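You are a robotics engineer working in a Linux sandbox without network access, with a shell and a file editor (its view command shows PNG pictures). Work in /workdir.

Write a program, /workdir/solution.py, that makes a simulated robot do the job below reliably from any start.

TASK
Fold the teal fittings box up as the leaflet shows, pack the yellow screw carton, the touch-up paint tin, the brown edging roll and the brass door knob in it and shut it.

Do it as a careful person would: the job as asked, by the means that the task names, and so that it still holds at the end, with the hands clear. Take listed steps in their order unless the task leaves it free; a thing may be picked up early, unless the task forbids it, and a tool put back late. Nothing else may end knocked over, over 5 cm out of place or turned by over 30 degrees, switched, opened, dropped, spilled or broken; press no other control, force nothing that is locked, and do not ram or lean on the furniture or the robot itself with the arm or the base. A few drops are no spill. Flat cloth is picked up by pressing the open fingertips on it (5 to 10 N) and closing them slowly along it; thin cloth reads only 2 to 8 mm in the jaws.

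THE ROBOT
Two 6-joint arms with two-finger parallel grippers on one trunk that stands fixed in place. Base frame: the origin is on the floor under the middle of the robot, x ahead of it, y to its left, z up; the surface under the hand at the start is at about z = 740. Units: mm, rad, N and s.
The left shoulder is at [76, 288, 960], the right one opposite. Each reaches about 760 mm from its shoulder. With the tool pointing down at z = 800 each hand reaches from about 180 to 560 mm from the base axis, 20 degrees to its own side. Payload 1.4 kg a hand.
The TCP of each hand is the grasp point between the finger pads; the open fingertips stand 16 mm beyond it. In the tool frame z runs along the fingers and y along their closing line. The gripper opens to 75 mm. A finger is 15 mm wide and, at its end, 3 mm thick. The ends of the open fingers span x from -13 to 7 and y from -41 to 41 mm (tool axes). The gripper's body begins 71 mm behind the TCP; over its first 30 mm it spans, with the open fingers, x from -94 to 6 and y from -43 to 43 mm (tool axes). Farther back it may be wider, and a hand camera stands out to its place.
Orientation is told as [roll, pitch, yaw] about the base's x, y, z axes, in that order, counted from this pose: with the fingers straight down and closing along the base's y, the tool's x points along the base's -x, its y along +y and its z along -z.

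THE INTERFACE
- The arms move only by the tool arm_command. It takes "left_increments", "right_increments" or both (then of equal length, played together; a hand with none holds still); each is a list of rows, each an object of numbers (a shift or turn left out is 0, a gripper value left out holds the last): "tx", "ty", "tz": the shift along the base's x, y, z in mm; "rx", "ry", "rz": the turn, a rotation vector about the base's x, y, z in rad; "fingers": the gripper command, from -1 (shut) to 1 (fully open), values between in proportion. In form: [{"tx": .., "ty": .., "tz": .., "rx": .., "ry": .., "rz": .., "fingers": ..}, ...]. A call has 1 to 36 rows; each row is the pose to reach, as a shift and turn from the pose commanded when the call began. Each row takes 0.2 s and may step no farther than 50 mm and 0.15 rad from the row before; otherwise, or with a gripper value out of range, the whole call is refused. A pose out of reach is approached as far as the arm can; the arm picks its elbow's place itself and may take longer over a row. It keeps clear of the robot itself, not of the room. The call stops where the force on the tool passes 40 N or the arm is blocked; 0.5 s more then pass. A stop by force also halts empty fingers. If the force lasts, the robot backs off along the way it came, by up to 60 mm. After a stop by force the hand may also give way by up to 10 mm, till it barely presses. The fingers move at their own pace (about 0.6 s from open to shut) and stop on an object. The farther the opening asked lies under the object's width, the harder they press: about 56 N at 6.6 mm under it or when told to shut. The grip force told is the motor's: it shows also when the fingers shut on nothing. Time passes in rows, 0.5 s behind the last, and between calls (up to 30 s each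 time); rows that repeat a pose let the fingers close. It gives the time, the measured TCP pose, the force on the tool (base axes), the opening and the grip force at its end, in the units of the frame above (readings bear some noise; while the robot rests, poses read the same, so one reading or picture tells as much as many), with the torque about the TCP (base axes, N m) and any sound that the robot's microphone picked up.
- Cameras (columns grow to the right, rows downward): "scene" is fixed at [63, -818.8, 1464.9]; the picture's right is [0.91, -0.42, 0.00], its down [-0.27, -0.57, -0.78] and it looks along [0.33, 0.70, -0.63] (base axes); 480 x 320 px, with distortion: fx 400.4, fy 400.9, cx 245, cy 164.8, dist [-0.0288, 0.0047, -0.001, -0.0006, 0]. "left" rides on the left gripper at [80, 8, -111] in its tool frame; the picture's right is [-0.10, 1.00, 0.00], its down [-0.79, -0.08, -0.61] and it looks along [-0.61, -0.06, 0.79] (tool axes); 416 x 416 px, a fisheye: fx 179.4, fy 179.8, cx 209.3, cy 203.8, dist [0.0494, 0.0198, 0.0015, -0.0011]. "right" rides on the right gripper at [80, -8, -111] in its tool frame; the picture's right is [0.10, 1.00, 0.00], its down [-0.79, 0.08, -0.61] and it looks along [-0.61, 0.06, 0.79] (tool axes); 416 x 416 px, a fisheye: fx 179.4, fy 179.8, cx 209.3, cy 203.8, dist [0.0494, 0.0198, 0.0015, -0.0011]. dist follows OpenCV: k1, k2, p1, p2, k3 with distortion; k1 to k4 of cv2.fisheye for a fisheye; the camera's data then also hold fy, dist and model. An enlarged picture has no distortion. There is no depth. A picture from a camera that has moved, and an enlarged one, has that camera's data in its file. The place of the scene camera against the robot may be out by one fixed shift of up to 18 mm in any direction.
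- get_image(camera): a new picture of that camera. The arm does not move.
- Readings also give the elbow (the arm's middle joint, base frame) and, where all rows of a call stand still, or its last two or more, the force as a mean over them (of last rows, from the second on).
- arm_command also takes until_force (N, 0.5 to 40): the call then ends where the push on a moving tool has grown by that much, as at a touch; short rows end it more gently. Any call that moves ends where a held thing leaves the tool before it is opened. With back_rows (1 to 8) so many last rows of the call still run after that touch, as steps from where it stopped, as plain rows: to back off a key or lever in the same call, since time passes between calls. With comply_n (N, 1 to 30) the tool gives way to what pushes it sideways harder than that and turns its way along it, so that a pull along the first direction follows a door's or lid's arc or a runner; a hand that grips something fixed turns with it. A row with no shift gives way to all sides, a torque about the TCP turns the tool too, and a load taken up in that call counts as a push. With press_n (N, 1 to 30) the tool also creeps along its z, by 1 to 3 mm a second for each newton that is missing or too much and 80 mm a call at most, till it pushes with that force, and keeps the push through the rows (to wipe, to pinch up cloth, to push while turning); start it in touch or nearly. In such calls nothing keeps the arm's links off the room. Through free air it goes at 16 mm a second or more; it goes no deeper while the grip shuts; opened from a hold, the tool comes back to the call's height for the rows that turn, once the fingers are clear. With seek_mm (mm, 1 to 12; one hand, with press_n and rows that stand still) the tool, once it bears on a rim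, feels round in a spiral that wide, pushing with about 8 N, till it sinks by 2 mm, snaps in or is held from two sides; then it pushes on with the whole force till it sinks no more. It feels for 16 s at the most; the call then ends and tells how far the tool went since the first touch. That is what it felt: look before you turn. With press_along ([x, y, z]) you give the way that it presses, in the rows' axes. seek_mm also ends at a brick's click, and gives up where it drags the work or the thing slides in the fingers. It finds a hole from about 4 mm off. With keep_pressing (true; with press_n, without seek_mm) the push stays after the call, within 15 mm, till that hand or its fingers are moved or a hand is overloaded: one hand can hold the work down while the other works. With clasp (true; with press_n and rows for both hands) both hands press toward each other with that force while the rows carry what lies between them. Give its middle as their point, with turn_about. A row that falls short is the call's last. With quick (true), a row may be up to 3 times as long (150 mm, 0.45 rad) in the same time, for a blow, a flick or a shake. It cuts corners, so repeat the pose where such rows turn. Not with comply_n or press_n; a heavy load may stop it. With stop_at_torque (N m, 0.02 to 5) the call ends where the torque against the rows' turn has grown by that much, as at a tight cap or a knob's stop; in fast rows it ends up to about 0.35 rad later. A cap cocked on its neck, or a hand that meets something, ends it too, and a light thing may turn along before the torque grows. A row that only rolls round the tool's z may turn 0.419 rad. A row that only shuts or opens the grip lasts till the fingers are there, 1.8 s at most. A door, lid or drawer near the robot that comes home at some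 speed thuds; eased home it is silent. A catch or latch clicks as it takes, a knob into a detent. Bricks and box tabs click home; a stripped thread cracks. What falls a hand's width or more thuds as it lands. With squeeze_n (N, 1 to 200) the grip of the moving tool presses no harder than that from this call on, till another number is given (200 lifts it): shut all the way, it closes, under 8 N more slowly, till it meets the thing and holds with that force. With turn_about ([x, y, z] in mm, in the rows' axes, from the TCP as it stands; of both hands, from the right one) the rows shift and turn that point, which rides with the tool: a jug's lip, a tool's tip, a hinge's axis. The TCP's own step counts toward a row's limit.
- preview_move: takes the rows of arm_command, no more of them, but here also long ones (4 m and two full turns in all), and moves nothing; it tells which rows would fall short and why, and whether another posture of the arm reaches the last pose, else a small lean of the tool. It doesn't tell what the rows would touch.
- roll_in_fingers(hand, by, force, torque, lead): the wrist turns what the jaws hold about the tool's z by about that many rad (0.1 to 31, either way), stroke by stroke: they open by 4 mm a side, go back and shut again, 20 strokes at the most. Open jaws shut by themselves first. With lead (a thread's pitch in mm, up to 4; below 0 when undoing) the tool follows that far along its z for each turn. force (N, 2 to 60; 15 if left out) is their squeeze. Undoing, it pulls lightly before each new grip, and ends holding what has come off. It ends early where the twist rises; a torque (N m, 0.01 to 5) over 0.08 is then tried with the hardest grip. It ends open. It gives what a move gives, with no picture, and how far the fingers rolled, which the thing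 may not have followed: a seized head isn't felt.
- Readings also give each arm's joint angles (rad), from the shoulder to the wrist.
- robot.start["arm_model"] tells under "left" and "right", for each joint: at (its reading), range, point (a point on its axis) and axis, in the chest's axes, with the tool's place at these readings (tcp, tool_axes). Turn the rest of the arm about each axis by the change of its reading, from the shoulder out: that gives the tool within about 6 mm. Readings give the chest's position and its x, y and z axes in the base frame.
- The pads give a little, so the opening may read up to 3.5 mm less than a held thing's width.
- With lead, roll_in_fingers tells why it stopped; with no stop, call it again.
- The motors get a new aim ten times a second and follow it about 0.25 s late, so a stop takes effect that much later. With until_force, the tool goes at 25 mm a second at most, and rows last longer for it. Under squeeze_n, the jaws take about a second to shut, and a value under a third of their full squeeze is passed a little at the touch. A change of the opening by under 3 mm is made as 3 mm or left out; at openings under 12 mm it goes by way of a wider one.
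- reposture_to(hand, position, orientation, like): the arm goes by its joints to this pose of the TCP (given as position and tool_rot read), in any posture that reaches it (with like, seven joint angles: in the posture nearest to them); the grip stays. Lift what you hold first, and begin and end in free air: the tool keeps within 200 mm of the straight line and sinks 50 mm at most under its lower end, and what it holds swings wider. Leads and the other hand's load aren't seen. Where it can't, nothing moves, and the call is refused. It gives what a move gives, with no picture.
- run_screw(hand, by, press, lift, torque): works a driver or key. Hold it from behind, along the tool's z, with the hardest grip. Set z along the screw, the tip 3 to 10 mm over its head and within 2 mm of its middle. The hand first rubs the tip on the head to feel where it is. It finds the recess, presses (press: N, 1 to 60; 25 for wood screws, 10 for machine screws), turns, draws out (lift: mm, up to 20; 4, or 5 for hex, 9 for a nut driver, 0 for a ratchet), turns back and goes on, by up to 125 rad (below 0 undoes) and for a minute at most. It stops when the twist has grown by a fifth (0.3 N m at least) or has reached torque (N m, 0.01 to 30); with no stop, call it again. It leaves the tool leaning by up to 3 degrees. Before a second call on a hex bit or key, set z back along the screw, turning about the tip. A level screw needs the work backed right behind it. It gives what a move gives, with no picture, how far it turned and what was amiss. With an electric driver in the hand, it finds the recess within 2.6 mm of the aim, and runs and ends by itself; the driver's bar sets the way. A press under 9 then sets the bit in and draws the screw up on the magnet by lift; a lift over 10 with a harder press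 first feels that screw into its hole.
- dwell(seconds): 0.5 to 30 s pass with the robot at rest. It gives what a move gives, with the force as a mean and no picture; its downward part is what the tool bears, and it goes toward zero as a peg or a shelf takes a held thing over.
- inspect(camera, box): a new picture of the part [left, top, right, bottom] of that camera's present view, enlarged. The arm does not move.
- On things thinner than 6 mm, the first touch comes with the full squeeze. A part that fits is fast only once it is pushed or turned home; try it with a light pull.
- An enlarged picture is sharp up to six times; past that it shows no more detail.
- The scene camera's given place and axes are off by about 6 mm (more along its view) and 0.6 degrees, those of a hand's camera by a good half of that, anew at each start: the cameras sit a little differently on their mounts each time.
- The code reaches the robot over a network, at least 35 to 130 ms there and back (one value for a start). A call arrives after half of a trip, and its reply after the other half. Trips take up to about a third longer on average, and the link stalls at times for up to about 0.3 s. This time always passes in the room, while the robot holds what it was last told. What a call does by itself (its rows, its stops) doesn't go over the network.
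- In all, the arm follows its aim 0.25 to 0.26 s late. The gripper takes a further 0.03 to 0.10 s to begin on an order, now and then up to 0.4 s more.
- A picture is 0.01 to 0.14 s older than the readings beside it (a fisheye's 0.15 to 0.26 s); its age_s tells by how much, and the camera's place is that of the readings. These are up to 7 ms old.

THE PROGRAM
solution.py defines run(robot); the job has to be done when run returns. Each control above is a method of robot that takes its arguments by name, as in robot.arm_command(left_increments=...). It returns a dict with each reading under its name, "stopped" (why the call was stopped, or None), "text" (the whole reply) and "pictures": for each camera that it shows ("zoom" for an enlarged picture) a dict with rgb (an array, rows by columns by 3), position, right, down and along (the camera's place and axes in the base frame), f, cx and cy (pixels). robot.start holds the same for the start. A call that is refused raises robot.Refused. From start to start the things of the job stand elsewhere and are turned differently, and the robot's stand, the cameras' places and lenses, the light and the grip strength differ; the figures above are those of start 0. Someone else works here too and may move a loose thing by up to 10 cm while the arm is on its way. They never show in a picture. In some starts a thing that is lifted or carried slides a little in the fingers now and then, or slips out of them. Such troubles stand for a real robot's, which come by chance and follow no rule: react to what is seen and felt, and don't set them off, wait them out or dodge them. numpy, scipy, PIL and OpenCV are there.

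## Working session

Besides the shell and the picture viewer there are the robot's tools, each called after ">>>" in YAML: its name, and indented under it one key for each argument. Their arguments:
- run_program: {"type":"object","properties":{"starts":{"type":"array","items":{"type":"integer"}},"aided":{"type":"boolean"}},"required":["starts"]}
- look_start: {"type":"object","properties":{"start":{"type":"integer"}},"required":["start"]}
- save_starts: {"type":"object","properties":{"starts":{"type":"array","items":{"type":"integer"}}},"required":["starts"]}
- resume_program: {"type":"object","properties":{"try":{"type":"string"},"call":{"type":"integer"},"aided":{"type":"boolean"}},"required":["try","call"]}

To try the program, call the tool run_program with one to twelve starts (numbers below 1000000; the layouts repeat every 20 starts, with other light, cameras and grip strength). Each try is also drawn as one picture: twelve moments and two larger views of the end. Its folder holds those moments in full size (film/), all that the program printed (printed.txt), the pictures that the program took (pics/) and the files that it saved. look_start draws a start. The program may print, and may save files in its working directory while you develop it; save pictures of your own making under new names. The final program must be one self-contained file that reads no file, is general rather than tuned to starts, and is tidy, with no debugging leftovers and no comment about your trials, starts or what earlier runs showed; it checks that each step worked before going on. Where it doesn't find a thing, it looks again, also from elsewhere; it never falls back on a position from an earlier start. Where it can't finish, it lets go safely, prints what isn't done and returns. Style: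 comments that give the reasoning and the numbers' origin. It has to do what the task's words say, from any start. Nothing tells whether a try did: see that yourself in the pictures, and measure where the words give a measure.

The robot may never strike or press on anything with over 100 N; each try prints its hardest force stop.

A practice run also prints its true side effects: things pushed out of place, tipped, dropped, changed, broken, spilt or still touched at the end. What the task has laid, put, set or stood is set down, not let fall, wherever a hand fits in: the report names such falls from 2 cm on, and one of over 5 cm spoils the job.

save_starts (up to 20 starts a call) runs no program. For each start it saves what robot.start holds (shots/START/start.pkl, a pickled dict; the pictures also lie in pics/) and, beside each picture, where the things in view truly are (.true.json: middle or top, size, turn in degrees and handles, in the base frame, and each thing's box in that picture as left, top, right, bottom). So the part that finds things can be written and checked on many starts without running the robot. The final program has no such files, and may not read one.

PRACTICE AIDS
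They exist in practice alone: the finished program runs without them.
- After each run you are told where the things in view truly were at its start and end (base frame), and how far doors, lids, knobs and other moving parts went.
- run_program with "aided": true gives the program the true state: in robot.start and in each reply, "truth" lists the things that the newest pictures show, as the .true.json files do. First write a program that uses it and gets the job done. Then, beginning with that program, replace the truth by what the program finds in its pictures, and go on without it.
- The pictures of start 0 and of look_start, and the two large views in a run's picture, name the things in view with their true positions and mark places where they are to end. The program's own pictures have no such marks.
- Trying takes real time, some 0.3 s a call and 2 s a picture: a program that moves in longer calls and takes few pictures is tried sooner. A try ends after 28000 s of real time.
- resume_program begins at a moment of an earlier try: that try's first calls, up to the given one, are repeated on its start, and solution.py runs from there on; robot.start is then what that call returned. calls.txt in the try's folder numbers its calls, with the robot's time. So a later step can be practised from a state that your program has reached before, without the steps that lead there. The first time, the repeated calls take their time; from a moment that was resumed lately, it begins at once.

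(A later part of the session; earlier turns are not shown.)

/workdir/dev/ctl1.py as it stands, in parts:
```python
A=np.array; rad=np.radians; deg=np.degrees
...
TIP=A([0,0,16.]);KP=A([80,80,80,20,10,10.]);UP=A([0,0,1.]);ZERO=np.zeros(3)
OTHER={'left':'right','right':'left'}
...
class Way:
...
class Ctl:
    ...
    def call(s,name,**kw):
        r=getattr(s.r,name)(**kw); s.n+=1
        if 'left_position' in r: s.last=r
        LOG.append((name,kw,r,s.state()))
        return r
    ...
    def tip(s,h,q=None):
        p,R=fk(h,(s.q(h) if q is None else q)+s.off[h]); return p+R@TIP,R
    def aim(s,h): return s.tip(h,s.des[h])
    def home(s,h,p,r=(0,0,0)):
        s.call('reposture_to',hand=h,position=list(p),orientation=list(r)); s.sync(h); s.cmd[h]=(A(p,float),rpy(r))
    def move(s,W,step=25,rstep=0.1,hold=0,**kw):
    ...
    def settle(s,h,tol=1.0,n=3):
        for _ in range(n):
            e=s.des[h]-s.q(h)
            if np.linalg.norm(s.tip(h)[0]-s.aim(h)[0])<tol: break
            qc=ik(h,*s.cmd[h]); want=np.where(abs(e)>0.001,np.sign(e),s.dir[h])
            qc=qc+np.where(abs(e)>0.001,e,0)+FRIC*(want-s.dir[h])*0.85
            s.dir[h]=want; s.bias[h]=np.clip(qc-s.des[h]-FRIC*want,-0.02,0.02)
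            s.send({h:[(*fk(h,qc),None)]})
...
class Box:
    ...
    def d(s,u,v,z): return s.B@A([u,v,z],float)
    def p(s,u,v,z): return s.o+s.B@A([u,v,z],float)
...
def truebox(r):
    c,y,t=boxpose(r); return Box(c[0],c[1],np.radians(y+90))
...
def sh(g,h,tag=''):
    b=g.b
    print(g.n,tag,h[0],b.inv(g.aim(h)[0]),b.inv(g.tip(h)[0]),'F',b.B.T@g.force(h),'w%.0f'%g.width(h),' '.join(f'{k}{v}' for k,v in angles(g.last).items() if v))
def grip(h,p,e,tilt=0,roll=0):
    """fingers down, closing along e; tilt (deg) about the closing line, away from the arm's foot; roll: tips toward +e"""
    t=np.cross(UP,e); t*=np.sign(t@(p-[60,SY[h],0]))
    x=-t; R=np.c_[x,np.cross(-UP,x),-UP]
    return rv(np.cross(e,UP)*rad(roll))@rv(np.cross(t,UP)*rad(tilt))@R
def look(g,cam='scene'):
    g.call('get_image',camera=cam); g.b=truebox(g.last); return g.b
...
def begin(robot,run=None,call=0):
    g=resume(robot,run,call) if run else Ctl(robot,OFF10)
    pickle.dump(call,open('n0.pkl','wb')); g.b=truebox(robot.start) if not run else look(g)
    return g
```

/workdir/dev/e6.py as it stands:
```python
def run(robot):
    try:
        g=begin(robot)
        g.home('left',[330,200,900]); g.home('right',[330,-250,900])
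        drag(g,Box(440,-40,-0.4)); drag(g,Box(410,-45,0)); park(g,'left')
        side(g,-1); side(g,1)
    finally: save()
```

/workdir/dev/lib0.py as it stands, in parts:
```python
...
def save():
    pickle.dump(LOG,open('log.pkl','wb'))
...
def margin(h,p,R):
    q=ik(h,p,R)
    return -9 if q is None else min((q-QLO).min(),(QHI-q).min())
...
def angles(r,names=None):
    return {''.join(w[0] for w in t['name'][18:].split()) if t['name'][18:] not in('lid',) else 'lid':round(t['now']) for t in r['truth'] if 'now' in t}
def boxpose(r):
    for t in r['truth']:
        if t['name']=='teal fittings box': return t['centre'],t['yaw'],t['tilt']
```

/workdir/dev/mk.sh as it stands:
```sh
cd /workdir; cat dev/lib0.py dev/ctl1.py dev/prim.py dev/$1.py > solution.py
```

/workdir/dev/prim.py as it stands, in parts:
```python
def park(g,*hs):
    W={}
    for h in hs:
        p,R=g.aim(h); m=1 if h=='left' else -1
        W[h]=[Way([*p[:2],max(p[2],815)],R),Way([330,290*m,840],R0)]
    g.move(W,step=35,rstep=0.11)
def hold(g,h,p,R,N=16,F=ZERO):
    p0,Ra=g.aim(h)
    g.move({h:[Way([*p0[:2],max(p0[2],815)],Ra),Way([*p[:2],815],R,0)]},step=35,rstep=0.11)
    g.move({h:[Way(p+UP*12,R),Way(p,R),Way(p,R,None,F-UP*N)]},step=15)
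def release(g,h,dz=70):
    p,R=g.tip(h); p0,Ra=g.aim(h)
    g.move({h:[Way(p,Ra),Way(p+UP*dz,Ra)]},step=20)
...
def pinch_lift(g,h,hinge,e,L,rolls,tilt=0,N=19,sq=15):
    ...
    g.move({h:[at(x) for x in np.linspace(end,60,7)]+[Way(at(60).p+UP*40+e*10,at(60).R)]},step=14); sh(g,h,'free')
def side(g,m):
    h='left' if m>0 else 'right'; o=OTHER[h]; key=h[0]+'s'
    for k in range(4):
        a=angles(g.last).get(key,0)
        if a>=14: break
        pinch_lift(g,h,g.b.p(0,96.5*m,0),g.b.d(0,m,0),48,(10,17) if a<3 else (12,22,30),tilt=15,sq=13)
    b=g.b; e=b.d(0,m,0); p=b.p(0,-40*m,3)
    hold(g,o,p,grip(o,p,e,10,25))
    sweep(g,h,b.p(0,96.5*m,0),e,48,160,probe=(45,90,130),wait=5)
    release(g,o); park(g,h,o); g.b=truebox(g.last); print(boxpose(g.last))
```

>>> run_program:
  starts: [10]
  aided: true

```text
start 10: the program ran to its end; ended at 146 s after 85 calls; force stops 0; side effects: none; picture: runs/018_start10/film.png
truly, at the start (base frame, mm): teal fittings box middle [431.0, -42.0, 741.0], turned -97.0 degrees; yellow screw carton middle [265.0, 130.0, 752.0], turned -71.0 degrees; teal fittings box inside top [432.0, -42.0, 743.0], turned -97.0 degrees; touch-up paint tin middle [520.0, 223.0, 755.0], turned 151.0 degrees; brown edging roll middle [305.0, -261.0, 751.0], turned -140.0 degrees; brass door knob middle [456.0, -322.0, 753.0], turned -138.0 degrees; teal fittings box left front ear middle [345.0, 91.0, 742.0], turned to 0.0 degrees (shut 90.0, open 0.0); teal fittings box right front ear middle [314.0, -149.0, 741.0], turned to -0.0 degrees (shut 90.0, open 0.0); teal fittings box right side middle [415.0, -162.0, 741.0], turned to 0.0 degrees (shut 90.0, open 0.0); teal fittings box wall top middle [304.0, -26.0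, 741.0], turned to -0.0 degrees (shut 90.0, open 0.0); teal fittings box inner wall middle [277.0, -22.0, 741.0], turned to -0.0 degrees (shut 90.0, open 0.0); teal fittings box front wall middle [331.0, -29.0, 741.0], turned to -0.0 degrees (shut 90.0, open 0.0); teal fittings box left side middle [446.0, 78.0, 741.0], turned to 0.0 degrees (shut 90.0, open 0.0); teal fittings box right back ear middle [515.0, -174.0, 742.0], turned to 0.0 degrees (shut 90.0, open 0.0); teal fittings box left back ear middle [545.0, 65.0, 741.0], turned to 0.0 degrees (shut 90.0, open 0.0); teal fittings box back wall middle [531.0, -55.0, 741.0], turned to -0.0 degrees (shut 90.0, open 0.0)
truly, at the end (base frame, mm): teal fittings box middle [419.0, -37.0, 741.0], turned -97.0 degrees; yellow screw carton middle [265.0, 130.0, 752.0], turned -71.0 degrees; teal fittings box inside top [421.0, -37.0, 743.0], turned -97.0 degrees; touch-up paint tin middle [520.0, 223.0, 755.0], turned 151.0 degrees; brown edging roll middle [305.0, -261.0, 751.0], turned -140.0 degrees; brass door knob middle [456.0, -322.0, 753.0], turned -138.0 degrees; teal fittings box right side middle [406.0, -139.0, 765.0], turned to 74.2 degrees (shut 90.0, open 0.0); teal fittings box right front ear middle [304.0, -126.0, 765.0], turned to 0.1 degrees (shut 90.0, open 0.0); teal fittings box left front ear middle [331.0, 83.0, 763.0], turned to 0.1 degrees (shut 90.0, open 0.0); teal fittings box right back ear middle [505.0, -152.0, 765.0], turned to 0.3 degrees (shut 90.0, open 0.0); teal fittings box left side middle [433.0, 70.0, 763.0], turned to 62.8 degrees (shut 90.0, open 0.0); teal fittings box front wall middle [319.0, -24.0, 742.0], turned to 0.4 degrees (shut 90.0, open 0.0); teal fittings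 box wall top middle [292.0, -20.0, 742.0], turned to -0.0 degrees (shut 90.0, open 0.0); teal fittings box inner wall middle [265.0, -17.0, 742.0], turned to -0.0 degrees (shut 90.0, open 0.0); teal fittings box right lid wing middle [602.0, -172.0, 742.0], turned to 0.1 degrees (shut 90.0, open 0.0); teal fittings box left back ear middle [532.0, 57.0, 763.0], turned to 0.2 degrees (shut 90.0, open 0.0)
truly, parts that move: teal fittings box left front ear turns from 90 (shut) to 0 (open) degrees: 0 at the start, 0 to 0.1 on the way, 0.1 at the end; teal fittings box right front ear turns from 90 (shut) to 0 (open) degrees: -0 at the start, -0 to 0.2 on the way, 0.1 at the end; teal fittings box right side turns from 90 (shut) to 0 (open) degrees: 0 at the start, 0 to 128.9 on the way, 74.2 at the end; teal fittings box wall top turns from 90 (shut) to 0 (open) degrees: -0 at the start, -0 to -0 on the way, -0 at the end; teal fittings box inner wall turns from 90 (shut) to 0 (open) degrees: -0 at the start, -0 to -0 on the way, -0 at the end; teal fittings box front wall turns from 90 (shut) to 0 (open) degrees: -0 at the start, -0 to 0.4 on the way, 0.4 at the end; teal fittings box left side turns from 90 (shut) to 0 (open) degrees: 0 at the start, 0 to 109.7 on the way, 62.8 at the end; teal fittings box right back ear turns from 90 (shut) to 0 (open) degrees: 0 at the start, 0 to 0.4 on the way, 0.3 at the end
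5    2.7] [  -2.2 -113.1   -1.5] F [  0.8   0.7 -21. ] w64 rs7
38 12 r [   0.  -107.5   10.6] [  -2.3 -110.7    6.1] F [ -0.2   1.2 -15.5] w63 rs25
39 22 r [  -0.  -105.1   15.6] [  -1.9 -107.9   11.5] F [  0.    1.7 -15.3] w59 rs39
40 30 r [   0.  -101.7   18.6] [  -2.4 -106.3   14. ] F [  0.2   2.  -16.2] w50 rs41
41 free r [  -2.4 -106.3   69. ] [  -0.7 -105.9   67.4] F [ 0.4  0.2 -1.2] w75 rs17
48 under r [  -0.  -138.5    6. ] [   4.7 -140.4    7.8] F [-0.2  1.6 -1.5] w0 rs17
49 45 r [  -0.  -124.8   24.1] [   4.9 -135.1   20. ] F [-0.3  3.   0.3] w0 rs32
50 90 r [   0.  -100.5   37.5] [   5.3 -128.2   28.7] F [-0.2  7.4 -2.6] w0 rs45
51 130 r [ -0.  -76.4  31.6] [  2.8 -93.   34.4] F [ 0.4  4.6 -3. ] w0 rs95
52 160 r [  0.  -64.   17.6] [  3.  -76.6  24.1] F [ 0.7  4.  -4.2] w0 rs128
53 held r [  0.  -64.   17.6] [  2.9 -76.4  23.8] F [ 0.7  4.  -4.4] w0 rs129
54 free r [  -0.  -128.    70.7] [   2.3 -126.1   74.8] F [ 0.1 -0.4  0.6] w0 rs75
([420.0, -29.0, 741.0], -98.0, 0)
61 down l [  0.  114.    2.5] [ -0.9 113.4   0.6] F [ -0.6   0.1 -10.7] w75 rs75
62 shut l [ -0.  110.5   2.7] [ -1.8 112.2  -0.3] F [ -0.4  -0.3 -16.8] w68 rs75
63 10 l [  0.  109.6   9.9] [ -2.2 110.    6.2] F [ -1.1  -0.9 -12.9] w67 ls15 rs75
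64 17 l [  0.  108.2  13.7] [ -2.3 108.2  10.4] F [ -0.5  -1.4 -13.7] w65 ls25 rs75
65 free l [ -2.3 108.2  65.4] [ -0.8 105.8  67.2] F [-0.4  0.1  1. ] w75 ls8 rs75
68 down l [  0.  114.    2.5] [ -1.7 114.4   0.6] F [ -0.3   0.2 -11.8] w75 ls8 rs75
69 shut l [ -0.  110.5   2.7] [ -3.3 112.4  -0.6] F [  0.2  -0.2 -18.4] w67 ls8 rs74
70 12 l [  0.  108.8  10.9] [ -3.6 109.7   7.1] F [ -0.6  -0.8 -14.3] w65 ls25 rs74
71 22 l [  0.  106.1  16. ] [ -3.7 106.8  12.3] F [ -0.1  -1.2 -14.6] w61 ls40 rs74
72 30 l [  0.  102.6  19.1] [ -4.6 105.   15.1] F [  0.4  -1.5 -16.1] w51 ls42 rs74
73 free l [ -4.6 105.   70.1] [ -5.1 105.1  69.5] F [-0.2  0.2  1.1] w75 ls19 rs74
77 under l [  0.  138.5   6. ] [ -1.1 140.8   5.1] F [ 0.3 -0.6 -0.1] w0 ls19 rs74
78 45 l [  0.  124.8  24.1] [ -0.9 135.   18.1] F [ 0.1 -2.   0.7] w0 ls34 rs74
79 90 l [  0.  100.5  37.5] [ -0.6 126.1  28.8] F [ 0.4 -5.2 -0.1] w0 ls52 rs74
80 130 l [-0.  76.4 31.6] [-1.  97.2 33.8] F [ 1.2 -4.6 -2.9] w0 ls92 rs74
81 160 l [ 0.  64.  17.6] [-0.5 90.4 23.3] F [ 1.3 -5.4 -3.5] w0 ls108 rs74
82 held l [ 0.  64.  17.6] [-0.3 89.9 23.3] F [ 1.4 -5.4 -3.6] w0 ls110 rs74
83 free l [  0.  128.   70.7] [  0.  127.4  70.2] F [-0.3  0.8  1.2] w0 rs74 ls63
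([419.0, -37.0, 741.0], -97.0, 0)
```

```bash
cd /workdir; cut -c1-190 $(ls -d runs/* | tail -1)/printed.txt | sed 's/array//g' | head -50
```

```text
5 ([431.0, -42.0, 741.0], -97.0, 0) [(([ 1.9,  2.9, -0.3]), 2.0, ([  7.5,  -3.4, -13.4])), (([-0.9,  1.3,  1.3]), 2.0, ([-4.5,  1.5, -5.1]))]
6 ([431.0, -41.0, 741.0], -98.0, 0) [(([ 1.6,  3. , -0. ]), np.float64(4.0), ([  9.3,  -3.9, -13.3])), (([-6.9,  3.1,  1.2]), np.float64(4.0), ([-6.3,  0.8, -1.5]))]
7 ([432.0, -39.0, 741.0], -100.0, 0) [(([8.8, 3.4, 0.6]), np.float64(6.0), ([  9.2,  -4.1, -12. ])), (([-7. ,  3.4,  1.1]), np.float64(5.0), ([-7.1,  0.9, -1.9]))]
8 ([433.0, -38.0, 741.0], -103.0, 0) [(([37.4, -1. ,  1.8]), np.float64(8.0), ([ 5.6, -2.4, -6.8])), (([-9.2,  3.1,  1. ]), np.float64(5.9), ([-8.1,  0.1, -1.8]))]
9 ([432.0, -38.0, 741.0], -102.0, 0) [(([32.8, -6.5, -0.4]), np.float64(9.7), ([-10.1,   2.6,  -6. ])), (([-10.4,   2.5,   0.8]), np.float64(6.5), ([-5.9, -1. , -2.4]))]
([432.0, -38.0, 742.0], -102.0, 0)
13 ([429.0, -40.0, 741.0], -101.0, 0) [(([-3.1, -2.2,  1.8]), 2.0, ([-6.3,  1.4, -3.1])), (([ 1.9, -1.1, -0. ]), 2.0, ([ 0.8, -2.2, -6.9]))]
14 ([425.0, -42.0, 741.0], -99.0, 0) [(([-6.5, -2.4,  1.7]), np.float64(4.0), ([-7.5,  1. , -3.7])), (([ 1.6, -0.7, -0.1]), np.float64(2.3), ([ 1. , -2.1, -7. ]))]
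15 ([419.0, -43.0, 741.0], -97.0, 0) [(([-14.7,  -4.5,   1.1]), np.float64(6.0), ([-8.7,  1.6, -2.7])), (([ 2.6, -1. , -0.2]), np.float64(2.6), ([ 1.4, -1.5, -7.5]))]
16 ([419.0, -43.0, 741.0], -96.0, 0) [(([-14.1,  -3.9,   0.9]), np.float64(7.0), ([-9.6,  2.5, -3.2])), (([ 0.7, -0.9, -0.1]), np.float64(3.2), ([ 1.8, -1.1, -7.3]))]
17 ([418.0, -43.0, 741.0], -96.0, 0) [(([-13.9,  -4.4,   0.6]), np.float64(8.1), ([-9.7,  2.4, -2.9])), (([ 1.7, -1.1,  0. ]), np.float64(3.7), ([ 2.1, -1. , -7.9]))]
18 ([418.0, -43.0, 741.0], -96.0, 0) [(([-14.1,  -4.1,   0.2]), np.float64(9.0), ([-9.7,  3.1, -2.8])), (([ 1.8, -1.1,  0.1]), np.float64(4.3), ([ 2.3, -1. , -8. ]))]
19 ([418.0, -43.0, 741.0], -96.0, 0) [(([-14.5,  -4.5,  -0.2]), np.float64(9.9), ([-10.1,   2.9,  -2.6])), (([ 1.8, -1.2,  0.1]), np.float64(4.8), ([ 2.5, -1.1, -8. ]))]
20 ([418.0, -43.0, 741.0], -96.0, 0) [(([-14.5,  -4.2,  -0.4]), np.float64(10.8), ([-10.1,   3.4,  -2.8])), (([ 1.9, -1.3,  0. ]), np.float64(5.3), ([ 2.7, -1.1, -8. ]))]
21 ([418.0, -43.0, 741.0], -96.0, 0) [(([-14.7,  -4.5,  -0.3]), np.float64(11.7), ([-10.5,   2.9,  -3.2])), (([ 1.9, -1.3,  0.1]), np.float64(5.8), ([ 2.8, -1.1, -8.2]))]
22 ([418.0, -43.0, 741.0], -96.0, 0) [(([-14.9,  -4.2,  -0.5]), np.float64(12.5), ([-10.8,   3.5,  -3.2])), (([ 2. , -1.3,  0.2]), np.float64(6.3), ([ 2.9, -1.3, -7.8]))]
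([418.0, -43.0, 742.0], -96.0, 0)
29 down r [  -0.  -114.     2.5] [  -3.1 -115.    -0.8] F [  0.4   0.  -12.9] w75 
30 shut r [  -0.  -110.5    2.7] [  -4.4 -113.7   -1.4] F [  0.8   0.5 -20. ] w65 
31 10 r [   0.  -108.     9.6] [  -4.2 -111.8    5.6] F [  0.1   1.1 -15.7] w64 rs16
32 17 r [  -0.  -106.4   13.2] [  -4.3 -110.1    9.2] F [  0.2   1.7 -14.3] w63 rs25
33 free r [  -4.3 -110.1   64.2] [  -3.7 -108.8   60.8] F [-0.1 -0.4  0.8] w75 rs7
36 down r [  -0.  -114.     2.5] [  -0.8 -113.9   -0.4] F [  0.1  -0.1 -12.8] w75 rs7
37 shut r [   0.  -110.5    2.7] [  -2.2 -113.1   -1.5] F [  0.8   0.7 -21. ] w64 rs7
38 12 r [   0.  -107.5   10.6] [  -2.3 -110.7    6.1] F [ -0.2   1.2 -15.5] w63 rs25
39 22 r [  -0.  -105.1   15.6] [  -1.9 -107.9   11.5] F [  0.    1.7 -15.3] w59 rs39
40 30 r [   0.  -101.7   18.6] [  -2.4 -106.3   14. ] F [  0.2   2.  -16.2] w50 rs41
41 free r [  -2.4 -106.3   69. ] [  -0.7 -105.9   67.4] F [ 0.4  0.2 -1.2] w75 rs17
48 under r [  -0.  -138.5    6. ] [   4.7 -140.4    7.8] F [-0.2  1.6 -1.5] w0 rs17
49 45 r [  -0.  -124.8   24.1] [   4.9 -135.1   20. ] F [-0.3  3.   0.3] w0 rs32
50 90 r [   0.  -100.5   37.5] [   5.3 -128.2   28.7] F [-0.2  7.4 -2.6] w0 rs45
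51 130 r [ -0.  -76.4  31.6] [  2.8 -93.   34.4] F [ 0.4  4.6 -3. ] w0 rs95
52 160 r [  0.  -64.   17.6] [  3.  -76.6  24.1] F [ 0.7  4.  -4.2] w0 rs128
53 held r [  0.  -64.   17.6] [  2.9 -76.4  23.8] F [ 0.7  4.  -4.4] w0 rs129
54 free r [  -0.  -128.    70.7] [   2.3 -126.1   74.8] F [ 0.1 -0.4  0.6] w0 rs75
([420.0, -29.0, 741.0], -98.0, 0)
61 down l [  0.  114.    2.5] [ -0.9 113.4   0.6] F [ -0.6   0.1 -10.7] w75 rs75
62 shut l [ -0.  110.5   2.7] [ -1.8 112.2  -0.3] F [ -0.4  -0.3 -16.8] w68 rs75
63 10 l [  0.  109.6   9.9] [ -2.2 110.    6.2] F [ -1.1  -0.9 -12.9] w67 ls15 rs75
64 17 l [  0.  108.2  13.7] [ -2.3 108.2  10.4] F [ -0.5  -1.4 -13.7] w65 ls25 rs75
65 free l [ -2.3 108.2  65.4] [ -0.8 105.8  67.2] F [-0.4  0.1  1. ] w75 ls8 rs75
68 down l [  0.  114.    2.5] [ -1.7 114.4   0.6] F [ -0.3   0.2 -11.8] w75 ls8 rs75
69 shut l [ -0.  110.5   2.7] [ -3.3 112.4  -0.6] F [  0.2  -0.2 -18.4] w67 ls8 rs74
70 12 l [  0.  108.8  10.9] [ -3.6 109.7   7.1] F [ -0.6  -0.8 -14.3] w65 ls25 rs74
71 22 l [  0.  106.1  16. ] [ -3.7 106.8  12.3] F [ -0.1  -1.2 -14.6] w61 ls40 rs74
72 30 l [  0.  102.6  19.1] [ -4.6 105.   15.1] F [  0.4  -1.5 -16.1] w51 ls42 rs74
73 free l [ -4.6 105.   70.1] [ -5.1 105.1  69.5] F [-0.2  0.2  1.1] w75 ls19 rs74
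77 under l [  0.  138.5   6. ] [ -1.1 140.8   5.1] F [ 0.3 -0.6 -0.1] w0 ls19 rs74
78 45 l [  0.  124.8  24.1] [ -0.9 135.   18.1] F [ 0.1 -2.   0.7] w0 ls34 rs74
79 90 l [  0.  100.5  37.5] [ -0.6 126.1  28.8] F [ 0.4 -5.2 -0.1] w0 ls52 rs74
```

```bash
cd /workdir
cat > dev/r1.py <<'E'
exec(open('dev/lib0.py').read());exec(open('dev/ctl1.py').read())
def mg(h,p,R): return margin(h,p-R@TIP,R)
def fold(h,hinge,e,r,tilt,th):
    return min(mg(h,hinge+r*(e*np.cos(rad(t))+UP*np.sin(rad(t))),grip(h,hinge,e,tilt,t-90)) for t in th)
for name,h,u,v,e in(('L side','left',0,96.5,(0,1,0)),('L side','right',0,96.5,(0,1,0)),('L wing','left',200,92,(0,1,0))):
  for x in(280,340,380,420):
    b=Box(x,0,0)
    print(name,h,x,[round(float(fold(h,b.p(u,v,1.5),b.d(*e),35,tilt,range(50,151,10))),2) for tilt in range(0,70,10)])
for a in (45,70,90):
  for c in((300,-70),(350,-100),(380,-150)):
    b=Box(*c,rad(a))
    print('flap',a,c,[round(float(fold('left',b.p(268,0,1.5),b.d(1,0,0),26,tilt,range(50,151,10))),2) for tilt in range(0,70,10)])
E
python3 dev/r1.py
```

```text
L side left 280 [-9.0, -0.35, -0.19, -0.04, -3.32, -3.37, -3.49]
L side left 340 [-9.0, -9.0, -0.32, -0.06, 0.18, -3.37, -3.47]
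L side left 380 [-9.0, -9.0, -9.0, -0.1, 0.24, -3.51, -3.49]
L side left 420 [-9.0, -9.0, -9.0, -9.0, 0.3, 0.29, -3.6]
L side right 280 [-9.0, -9.0, -9.0, -9.0, -9.0, -9.0, -9.0]
L side right 340 [-9.0, -9.0, -9.0, -9.0, -9.0, -9.0, -3.87]
L side right 380 [-9.0, -9.0, -9.0, -9.0, -9.0, -9.0, -3.95]
L side right 420 [-9.0, -9.0, -9.0, -9.0, -9.0, -9.0, -9.0]
L wing left 280 [-9.0, -9.0, -9.0, -9.0, 0.3, 0.3, 0.22]
L wing left 340 [-9.0, -9.0, -9.0, -9.0, -9.0, 0.33, 0.36]
L wing left 380 [-9.0, -9.0, -9.0, -9.0, -9.0, 0.35, 0.41]
L wing left 420 [-9.0, -9.0, -9.0, -9.0, -9.0, -9.0, 0.45]
flap 45 (300, -70) [-9.0, -9.0, 0.25, 0.68, 0.47, 0.16, -3.9]
flap 45 (350, -100) [-9.0, -9.0, -9.0, 0.38, 0.64, 0.36, 0.13]
flap 45 (380, -150) [-9.0, -9.0, -9.0, -9.0, 0.67, 0.57, 0.33]
flap 70 (300, -70) [0.19, 0.52, 0.46, 0.42, 0.41, 0.32, -3.73]
flap 70 (350, -100) [-0.21, 0.34, 0.46, 0.42, 0.44, 0.51, -3.93]
flap 70 (380, -150) [-9.0, -9.0, 0.46, 0.42, 0.43, 0.49, 0.35]
flap 90 (300, -70) [0.03, 0.17, 0.32, 0.17, -3.59, -3.35, -3.67]
flap 90 (350, -100) [-0.26, -0.04, 0.17, 0.35, 0.19, -3.4, -3.37]
flap 90 (380, -150) [-9.0, -9.0, -0.19, 0.12, 0.33, -3.5, -3.5]
```

```bash
cd /workdir; python3 - <<'E'
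s=open('dev/prim.py').read()
a=s.index('def side')
s=s[:a]+'''def spring(t): return 0.62*(t-12)
def on_panel(h,hinge,e,r,t,tilt,w=None,side=0,F=ZERO):
    a=rad(t); n=UP*np.cos(a)-e*np.sin(a)
    return Way(hinge+UP*1.5+r*(e*np.cos(a)+UP*np.sin(a))+side*n,grip(h,hinge,e,tilt,t-90),w,F)
def take_panel(g,h,hinge,e,L,t0,tilt):
    t=max(t0,50); a0,a=rad(t0),rad(t); corner=5*np.sin(rad(tilt))
    d=min(24,(L*np.sin(a0)-4.5)/np.sin(a)-corner); w=26
    along=e*np.cos(a)+UP*np.sin(a); n=UP*np.cos(a)-e*np.sin(a); R=grip(h,hinge,e,tilt,t-90)
    edge=hinge+UP*1.5+L*(e*np.cos(a0)+UP*np.sin(a0))
    p0,Ra=g.aim(h); up=Way([*p0[:2],max(p0[2],805)],Ra)
    if t0<40:
        c=edge-along*d+n*(w/2-3)
        g.move({h:[up,Way(c+e*14+UP*45,R,w),Way(c+e*14,R)]},step=25); g.settle(h,1.5); sh(g,h,'beside')
        g.move({h:Way(c,R)},step=7); sh(g,h,'under')
    else:
        g.move({h:[up,Way(edge+along*40,R,w),Way(edge+along*8,R)]},step=25); g.settle(h,1.5)
        g.move({h:Way(edge-along*d,R)},step=10); sh(g,h,'over')
    g.move({h:on_panel(h,hinge,e,L-d,t,tilt,0)},step=5,hold=3); sh(g,h,'gripped')
    return L-d,t
def turn_panel(g,h,hinge,e,r,t0,t1,tilt):
    g.move({h:[on_panel(h,hinge,e,r,t,tilt) for t in np.linspace(t0,t1,int(abs(t1-t0)/6)+2)[1:]]},rstep=0.11)
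    n=g.tip(h)[1][:,1]; n=n*np.sign(n@on_panel(h,hinge,e,0,t1,0,side=1).p-n@hinge-n[2]*1.5)
    sh(g,h,f'{t1:.0f} tool {deg(np.arctan2(-n@e,n[2])):.0f}')
def let_go(g,h,w=24):
    p,R=g.aim(h); out=np.cross(R[:,1],np.cross(UP,R[:,1])); out/=np.linalg.norm(out)
    g.move({h:[Way(p,R,w),Way(p,R,w),Way(p+out*55,R)]},step=15); sh(g,h,'free'); print(boxpose(g.last)); g.b=truebox(g.last)
def ang(g,key):
    for cam in(None,'scene','left','right'):
        if cam: look(g,cam)
        if key in angles(g.last): return angles(g.last)[key]
    raise Exception('unseen '+key)
def side(g,m,to=None):
    h='left' if m>0 else 'right'; key=h[0]+'s'
    fr=lambda b:(b.p(0,96.5*m,0),b.d(0,m,0))
    for k in range(8):
        a=ang(g,key)
        if a>=84: break
        if a<14: pinch_lift(g,h,*fr(g.b),48,(17,) if a<3 else (12,24),tilt=15,sq=13)
        elif a<35:
            r,t=take_panel(g,h,*fr(g.b),48,a,15); turn_panel(g,h,*fr(g.b),r,t,95,15); turn_panel(g,h,*fr(g.b),r,95,55,15); let_go(g,h)
        else:
            r,t=take_panel(g,h,*fr(g.b),48,a,40); turn_panel(g,h,*fr(g.b),r,t,70,40)
            if to:
                w=on_panel(h,*fr(to),r,70,40); g.move({h:w},step=10,rstep=0.05); g.settle(h); print(boxpose(g.last)); g.b=to; to=None
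            turn_panel(g,h,*fr(g.b),r,70,148,40); g.call('dwell',seconds=10); sh(g,h,'held')
            turn_panel(g,h,*fr(g.b),r,148,88,40); let_go(g,h)
    park(g,h)
'''
open('dev/prim.py','w').write(s)
E
cat > dev/e6.py <<'E'
def run(robot):
    try:
        g=begin(robot)
        g.home('left',[330,300,900]); g.home('right',[330,-250,900])
        side(g,-1,Box(400,-45,0)); side(g,1)
    finally: save()
E
sh dev/mk.sh e6; python3 dev/dry.py 10 2>&1 | tail -3
```

```text
dry ok 132 calls 127 s
```

>>> run_program:
  starts: [10]
  aided: true

```text
start 10: the program crashed; ended at 126 s after 68 calls; force stops 0; side effects: spares left side is still touched; picture: runs/019_start10/film.png
truly, at the start (base frame, mm): teal fittings box middle [431.0, -42.0, 741.0], turned -97.0 degrees; yellow screw carton middle [265.0, 130.0, 752.0], turned -71.0 degrees; teal fittings box inside top [432.0, -42.0, 743.0], turned -97.0 degrees; touch-up paint tin middle [520.0, 223.0, 755.0], turned 151.0 degrees; brown edging roll middle [305.0, -261.0, 751.0], turned -140.0 degrees; brass door knob middle [456.0, -322.0, 753.0], turned -138.0 degrees; teal fittings box left front ear middle [345.0, 91.0, 742.0], turned to 0.0 degrees (shut 90.0, open 0.0); teal fittings box right front ear middle [314.0, -149.0, 741.0], turned to -0.0 degrees (shut 90.0, open 0.0); teal fittings box right side middle [415.0, -162.0, 741.0], turned to 0.0 degrees (shut 90.0, open 0.0); teal fittings box wall top middle [304.0, -26.0, 741.0], turned to -0.0 degrees (shut 90.0, open 0.0); teal fittings box inner wall middle [277.0, -22.0, 741.0], turned to -0.0 degrees (shut 90.0, open 0.0); teal fittings box front wall middle [331.0, -29.0, 741.0], turned to -0.0 degrees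 (shut 90.0, open 0.0); teal fittings box left side middle [446.0, 78.0, 741.0], turned to 0.0 degrees (shut 90.0, open 0.0); teal fittings box right back ear middle [515.0, -174.0, 742.0], turned to 0.0 degrees (shut 90.0, open 0.0); teal fittings box left back ear middle [545.0, 65.0, 741.0], turned to 0.0 degrees (shut 90.0, open 0.0); teal fittings box back wall middle [531.0, -55.0, 741.0], turned to -0.0 degrees (shut 90.0, open 0.0)
truly, at the end (base frame, mm): teal fittings box middle [397.0, -67.0, 743.0], turned -90.0 degrees; yellow screw carton middle [258.0, 129.0, 752.0], turned -81.0 degrees; teal fittings box inside top [398.0, -67.0, 745.0], turned -90.0 degrees; touch-up paint tin middle [520.0, 223.0, 755.0], turned 151.0 degrees; brown edging roll middle [305.0, -261.0, 751.0], turned -140.0 degrees; brass door knob middle [456.0, -322.0, 753.0], turned -138.0 degrees; teal fittings box left side middle [396.0, 38.0, 767.0], turned to 68.8 degrees (shut 90.0, open 0.0); teal fittings box left front ear middle [294.0, 37.0, 767.0], turned to 0.4 degrees (shut 90.0, open 0.0); teal fittings box left back ear middle [496.0, 38.0, 767.0], turned to 0.2 degrees (shut 90.0, open 0.0); teal fittings box front wall middle [296.0, -67.0, 743.0], turned to 0.4 degrees (shut 90.0, open 0.0); teal fittings box back wall middle [497.0, -66.0, 743.0], turned to -0.4 degrees (shut 90.0, open 0.0); teal fittings box right front ear middle [295.0, -170.0, 765.0], turned to -8.0 degrees (shut 90.0, open 0.0); teal fittings box wall top middle [269.0, -67.0, 743.0], turned to -0.1 degrees (shut 90.0, open 0.0); teal fittings box right side middle [397.0, -166.0, 766.0], turned to 85.4 degrees (shut 90.0, open 0.0); teal fittings box inner wall middle [242.0, -68.0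, 743.0], turned to -0.0 degrees (shut 90.0, open 0.0); teal fittings box left lid wing middle [595.0, 44.0, 745.0], turned to 1.0 degrees (shut 90.0, open 0.0)
truly, parts that move: teal fittings box left front ear turns from 90 (shut) to 0 (open) degrees: 0 at the start, 0 to 0.5 on the way, 0.4 at the end; teal fittings box right front ear turns from 90 (shut) to 0 (open) degrees: -0 at the start, -19.9 to -0 on the way, -8 at the end; teal fittings box right side turns from 90 (shut) to 0 (open) degrees: 0 at the start, 0 to 144.9 on the way, 85.4 at the end; teal fittings box wall top turns from 90 (shut) to 0 (open) degrees: -0 at the start, -0.1 to -0 on the way, -0.1 at the end; teal fittings box inner wall turns from 90 (shut) to 0 (open) degrees: -0 at the start, -0 to -0 on the way, -0 at the end; teal fittings box front wall turns from 90 (shut) to 0 (open) degrees: -0 at the start, -0 to 0.6 on the way, 0.4 at the end; teal fittings box left side turns from 90 (shut) to 0 (open) degrees: 0 at the start, 0 to 92 on the way, 68.8 at the end; teal fittings box right back ear turns from 90 (shut) to 0 (open) degrees: 0 at the start, -20.3 to 0.1 on the way, -8.2 at the end
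lw1
51 down l [  0.  114.    2.5] [ -0.6 112.2   1.2] F [ -0.5   0.7 -10.8] w75 ls9 rfe-8 rs86 llw1
52 shut l [ -0.  110.5   2.7] [ -2.  111.5   0.3] F [  0.1  -0.1 -18.3] w69 ls8 rfe-8 rs86 llw1
53 12 l [  0.  109.6  11.1] [ -2.  109.5   8.4] F [ -0.6  -0.6 -14.9] w65 ls27 rfe-8 rs86 llw1
54 24 l [  0.  105.7  17. ] [ -3.4 108.6  13.2] F [ -0.2  -1.3 -15.4] w50 ls36 rfe-8 rs86 llw1
55 free l [ -3.4 108.6  68.2] [ -3.8 106.9  70.5] F [ 0.6 -0.1 -1.3] w75 ls16 rfe-8 rs86 llw1
56 beside l [ -0.  142.5  13.4] [ -0.3 142.4  12.7] F [0.  0.1 0.3] w26 ls16 rfe-8 rs86 llw1
57 under l [ -0.  128.5  13.4] [ -0.4 128.1  13.6] F [0.1 0.2 0.5] w26 ls16 rfe-8 rs86 llw1
58 gripped l [  0.  120.9  30.5] [  3.6 116.7  37.2] F [ 0.2 -0.7 -3. ] w2 ls44 rfe-8 rs86 llw1
59 95 tool 94 l [-0.  93.2 39.3] [ 2.  88.3 43. ] F [-0.5  0.8  1. ] w2 ls92 rfe-8 rs86 llw1
60 55 tool 55 l [  0.  118.2  32.5] [  1.2 117.6  34.7] F [-0.1 -0.  -0.2] w2 ls54 rfe-8 rs86 llw1
61 free l [  0.  149.8  77.6] [ -0.4 149.9  78.6] F [ 0.4 -0.4 -0.2] w24 ls45 rfe-8 rs86 llw1 rbe-8
([398.0, -64.0, 741.0], -89.0, 0)
66 over l [  0.  115.   17.1] [  0.7 114.8  18.4] F [-0.3  0.4  1.2] w27 ls45 rfe-8 rs86 llw1
67 gripped l [ -0.  111.9  19.9] [  2.2 112.   23.2] F [ 1.1 -1.3 -0.8] w2 ls50 rfe-8 rs85 llw1
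68 70 tool 69 l [ -0.  104.7  24.1] [  1.3 102.6  28.4] F [ 0.7 -0.3 -1. ] w2 ls69 rfe-8 rs85 llw1
Traceback (most recent call last):
  File "solution.py", line 325, in run
    side(g,-1,Box(400,-45,0)); side(g,1)
                               ~~~~^^^^^
  File "solution.py", line 318, in side
    turn_panel(g,h,*fr(g.b),r,70,148,40); g.call('dwell',seconds=10); sh(g,h,'held')
    ~~~~~~~~~~^^^^^^^^^^^^^^^^^^^^^^^^^^
  File "solution.py", line 294, in turn_panel
    g.move({h:[on_panel(h,hinge,e,r,t,tilt) for t in np.linspace(t0,t1,int(abs(t1-t0)/6)+2)[1:]]},rstep=0.11)
    ~~~~~~^^^^^^^^^^^^^^^^^^^^^^^^^^^^^^^^^^^^^^^^^^^^^^^^^^^^^^^^^^^^^^^^^^^^^^^^^^^^^^^^^^^^^^^^^^^^^^^^^^^
  File "solution.py", line 153, in move
    if q is None or min((q-s.off[h]-QLO).min(),(QHI-q+s.off[h]).min())<0.02: raise Exception(f'reach {h} {pk} {q}')
                                                                             ^^^^^^^^^^^^^^^^^^^^^^^^^^^^^^^^^^^^^^
Exception: reach left [396.7  12.1 754.2] None
```

```bash
cd /workdir; cut -c1-130 $(ls -d runs/* | tail -1)/printed.txt | grep -v "down\|shut" | head -26
```

```text
7 17 r [  -0.  -106.9   13.3] [  -2.6 -109.7    9.6] F [ -0.2   1.3 -14.7] w61 rs26
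8 free r [  -2.6 -109.7   64.6] [   0.  -109.6   65. ] F [-0.3  0.   0.7] w75 rs8
15 12 r [   0.  -107.5   10.6] [  -4.6 -111.5    6.4] F [ -0.4   1.6 -13.5] w61 rs26
16 24 r [  -0.  -104.    16.3] [  -5.1 -109.7   11.7] F [ -0.    2.4 -14.2] w50 rs36
17 free r [  -5.1 -109.7   66.7] [  -5.5 -107.7   69.2] F [ 0.1 -0.1  0.5] w75 rs16
21 beside r [   0.  -142.5   13.4] [  -1.5 -142.9   14.2] F [ 0.6  0.4 -0.1] w26 rs16
22 under r [  -0.  -128.5   13.4] [   1.2 -127.9   15.2] F [-0.3 -0.8  1.1] w26 rs16
23 gripped r [  -0.  -120.9   30.5] [   2.6 -119.3   35.3] F [ 0.4  0.8 -2. ] w2 rs36
24 95 tool 94 r [ -0.  -93.2  39.3] [  3.6 -88.   44.2] F [-0.1 -0.5 -0.6] w2 rs84 ls1
25 55 tool 55 r [   0.  -118.2   32.5] [   1.8 -117.7   33.4] F [-0.5 -0.5  0.5] w2 rs50
26 free r [   0.  -149.8   77.6] [   1.4 -150.5   79.8] F [ 0.5  0.8 -0.7] w24 rs40
([428.0, -27.0, 742.0], -97.0, 0)
28 over r [  -0.  -117.8   14. ] [   0.6 -117.4   14.9] F [-0.1 -0.2  0.6] w27 rs40 ls1
29 gripped r [   0.  -111.9   19.9] [   2.5 -110.8   23.1] F [ 0.   0.  -0.1] w2 rs49 ls1
30 70 tool 69 r [  -0.  -104.7   24.1] [   2.6 -102.1   28.7] F [ 0.  -0.1 -0.6] w2 rs67 ls1
([397.0, -45.0, 742.0], -89.0, 0)
35 148 tool 147 r [ -0.  -76.1  14.2] [  4.8 -70.4  24.3] F [-0.4 -0.6 -0.1] w3 rs142 rfe-7 rbe-6 ls2
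36 held r [ -0.  -76.1  14.2] [  3.4 -70.9  21.4] F [-0.4 -1.  -0.1] w2 rs145 rfe-20 rbe-20 fw1 bw-1 ls1
37 88 tool 88 r [  0.  -97.3  25.5] [  1.4 -98.5  26.8] F [-0.3 -0.  -0.9] w2 rs88 rfe-8 rbe-8 fw1 ls1
38 free r [  0.  -99.3  80.5] [  -1.9 -101.6   78.1] F [-1.3 -0.2  1.7] w24 rs86 rfe-8 rbe-8 fw1 ls1
([399.0, -47.0, 742.0], -89.0, 0)
46 17 l [  0.  108.7  13.9] [ -3.7 108.5  11.3] F [ -0.3  -0.7 -14.9] w65 ls28 rfe-8 rs86 llw1
47 free l [ -3.7 108.5  66.3] [ -4.1 107.6  66.1] F [ 0.3 -0.1 -0.8] w75 ls9 rfe-8 rs86 llw1
53 12 l [  0.  109.6  11.1] [ -2.  109.5   8.4] F [ -0.6  -0.6 -14.9] w65 ls27 rfe-8 rs86 llw1
54 24 l [  0.  105.7  17. ] [ -3.4 108.6  13.2] F [ -0.2  -1.3 -15.4] w50 ls36 rfe-8 rs86 llw1
55 free l [ -3.4 108.6  68.2] [ -3.8 106.9  70.5] F [ 0.6 -0.1 -1.3] w75 ls16 rfe-8 rs86 llw1
```

```bash
cd /workdir
python3 -c "
import json
for t in json.load(open('shots/10/pics/000_scene.true.json'))['things']:
    if 'box' not in t['name']: print(t)
"
python3 - <<'E'
s=open('/workdir/dev/prim.py').read()
s=s.replace("g.b=to; to=None","g.b=to").replace("70,148,40","70,146,40").replace("r,148,88","r,146,88")
s+='''
def thing(g,name):
    for cam in(None,'scene','left','right'):
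        if cam: look(g,cam)
        for t in g.last['truth']:
            if t['name'].endswith(name) and not t['name'].startswith('goal'): return t
def shift_item(g,h,name,to,e=(0,1,0),z=10,lift=8,dz=0,w=75,tilt=10,e2=None):
    t=thing(g,name); p=A([*t['centre'][:2],740+z]); R=grip(h,p,A(e,float),tilt); to=A([*to[:2],740+z+dz])
    R2=R if e2 is None else grip(h,to,A(e2,float),tilt)
    p0,Ra=g.aim(h)
    g.move({h:[Way([*p0[:2],max(p0[2],815)],Ra),Way(p+UP*70,R,75),Way(p+UP*35,R)]},step=35); g.settle(h,1.5)
    g.move({h:[Way(p,R)]},step=12); g.move({h:Way(p,R,0)},hold=5,squeeze_n=25); sh(g,h,name)
    g.move({h:[Way(p+UP*lift,R),Way(to+UP*lift,R2),Way(to+UP*min(lift,45),R2)]},step=20); g.settle(h,1.5)
    g.move({h:[Way(to,R2),Way(to,R2),Way(to,R2,w),Way(to,R2),Way(to,R2),Way(to+UP*70,R2)]},step=12,squeeze_n=200); sh(g,h,name)
def ear(g,su,m,end=146):
    h='left' if m>0 else 'right'; key=h[0]+('f' if su<0 else 'b')+'e'
    for k in range(3):
        a=ang(g,key); b=g.b
        if a>=80: break
        R=grip(h,b.o,b.d(0,1,0),20); r=38
        def at(t,w,back=0):
            t=rad(t); c=np.hypot(13*np.sin(t),4*np.cos(t))+back
            u=73.2+r*np.cos(t)+c*np.sin(t); v=96.5-r*np.sin(t)+c*np.cos(t)+1.5
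            return Way(b.p(su*u,m*(v+w/2),29),R,w)
        p0,Ra=g.aim(h); s=at(a,56,12)
        g.move({h:[Way([*p0[:2],max(p0[2],815)],Ra),Way(s.p+UP*45,R,56),s]},step=25); sh(g,h,'beside')
        g.move({h:[at(t,56) for t in np.arange(a,136,12)]},step=9); sh(g,h,'round')
        w=3+48*np.tan(rad(180-end)); p=b.p(su*(73.2-36),m*(98-w/2),29)
        g.move({h:Way(p,R,w)},step=5,hold=2); sh(g,h,'pinched')
        g.call('dwell',seconds=10); sh(g,h,'held')
        g.move({h:[at(t,56) for t in(130,115,100,85,70)]+[Way(at(70,56).p+UP*45,R)]},step=12); sh(g,h,'free'); print(boxpose(g.last)); g.b=truebox(g.last); end+=4
def ears(g,m):
    h='left' if m>0 else 'right'; o=OTHER[h]; b=g.b; p=b.p(0,-50*m,3)
    hold(g,o,p,grip(o,p,b.d(0,m,0),15,12),N=10); print(boxpose(g.last)); g.b=truebox(g.last)
    ear(g,-1,m); ear(g,1,m); park(g,h); release(g,o); park(g,o); print(boxpose(g.last)); g.b=truebox(g.last)
'''
open('/workdir/dev/prim.py','w').write(s)
E
cat > dev/e6.py <<'E'
def run(robot):
    try:
        g=begin(robot)
        g.home('left',[330,300,900]); g.home('right',[330,-250,900])
        a=rad(thing(g,'carton')['yaw'])
        shift_item(g,'left','carton',(300,340),(-np.sin(a),np.cos(a),0)); shift_item(g,'left','tin',(400,340),tilt=20); park(g,'left')
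        PA=Box(400,0,0)
        side(g,-1,PA); side(g,1,PA); print('sides done',g.n)
        ears(g,1); ears(g,-1); print('ears done',g.n)
    finally: save()
E
sh dev/mk.sh e6; python3 dev/dry.py 10 2>&1 | tail -3
```

```text
{'name': 'yellow screw carton', 'centre': [265.0, 130.0, 752.0], 'size': [62.0, 42.0, 24.0], 'yaw': -71.0, 'tilt': 0, 'foot_top_z': [740.0, 764.0], 'box': [115, 129, 141, 150]}
{'name': 'touch-up paint tin', 'centre': [520.0, 223.0, 755.0], 'size': [42.0, 42.0, 30.0], 'yaw': 151.0, 'tilt': 0, 'foot_top_z': [740.0, 770.0], 'box': [198, 101, 212, 111]}
{'name': 'brown edging roll', 'centre': [305.0, -261.0, 751.0], 'size': [54.0, 54.0, 22.0], 'yaw': -140.0, 'tilt': 0, 'foot_top_z': [740.0, 762.0], 'box': [164, 216, 192, 242]}
{'name': 'brass door knob', 'centre': [456.0, -322.0, 753.0], 'size': [32.0, 32.0, 26.0], 'yaw': -138.0, 'tilt': 0, 'foot_top_z': [740.0, 766.0], 'box': [249, 220, 264, 236]}
dry ok 225 calls 258 s
```

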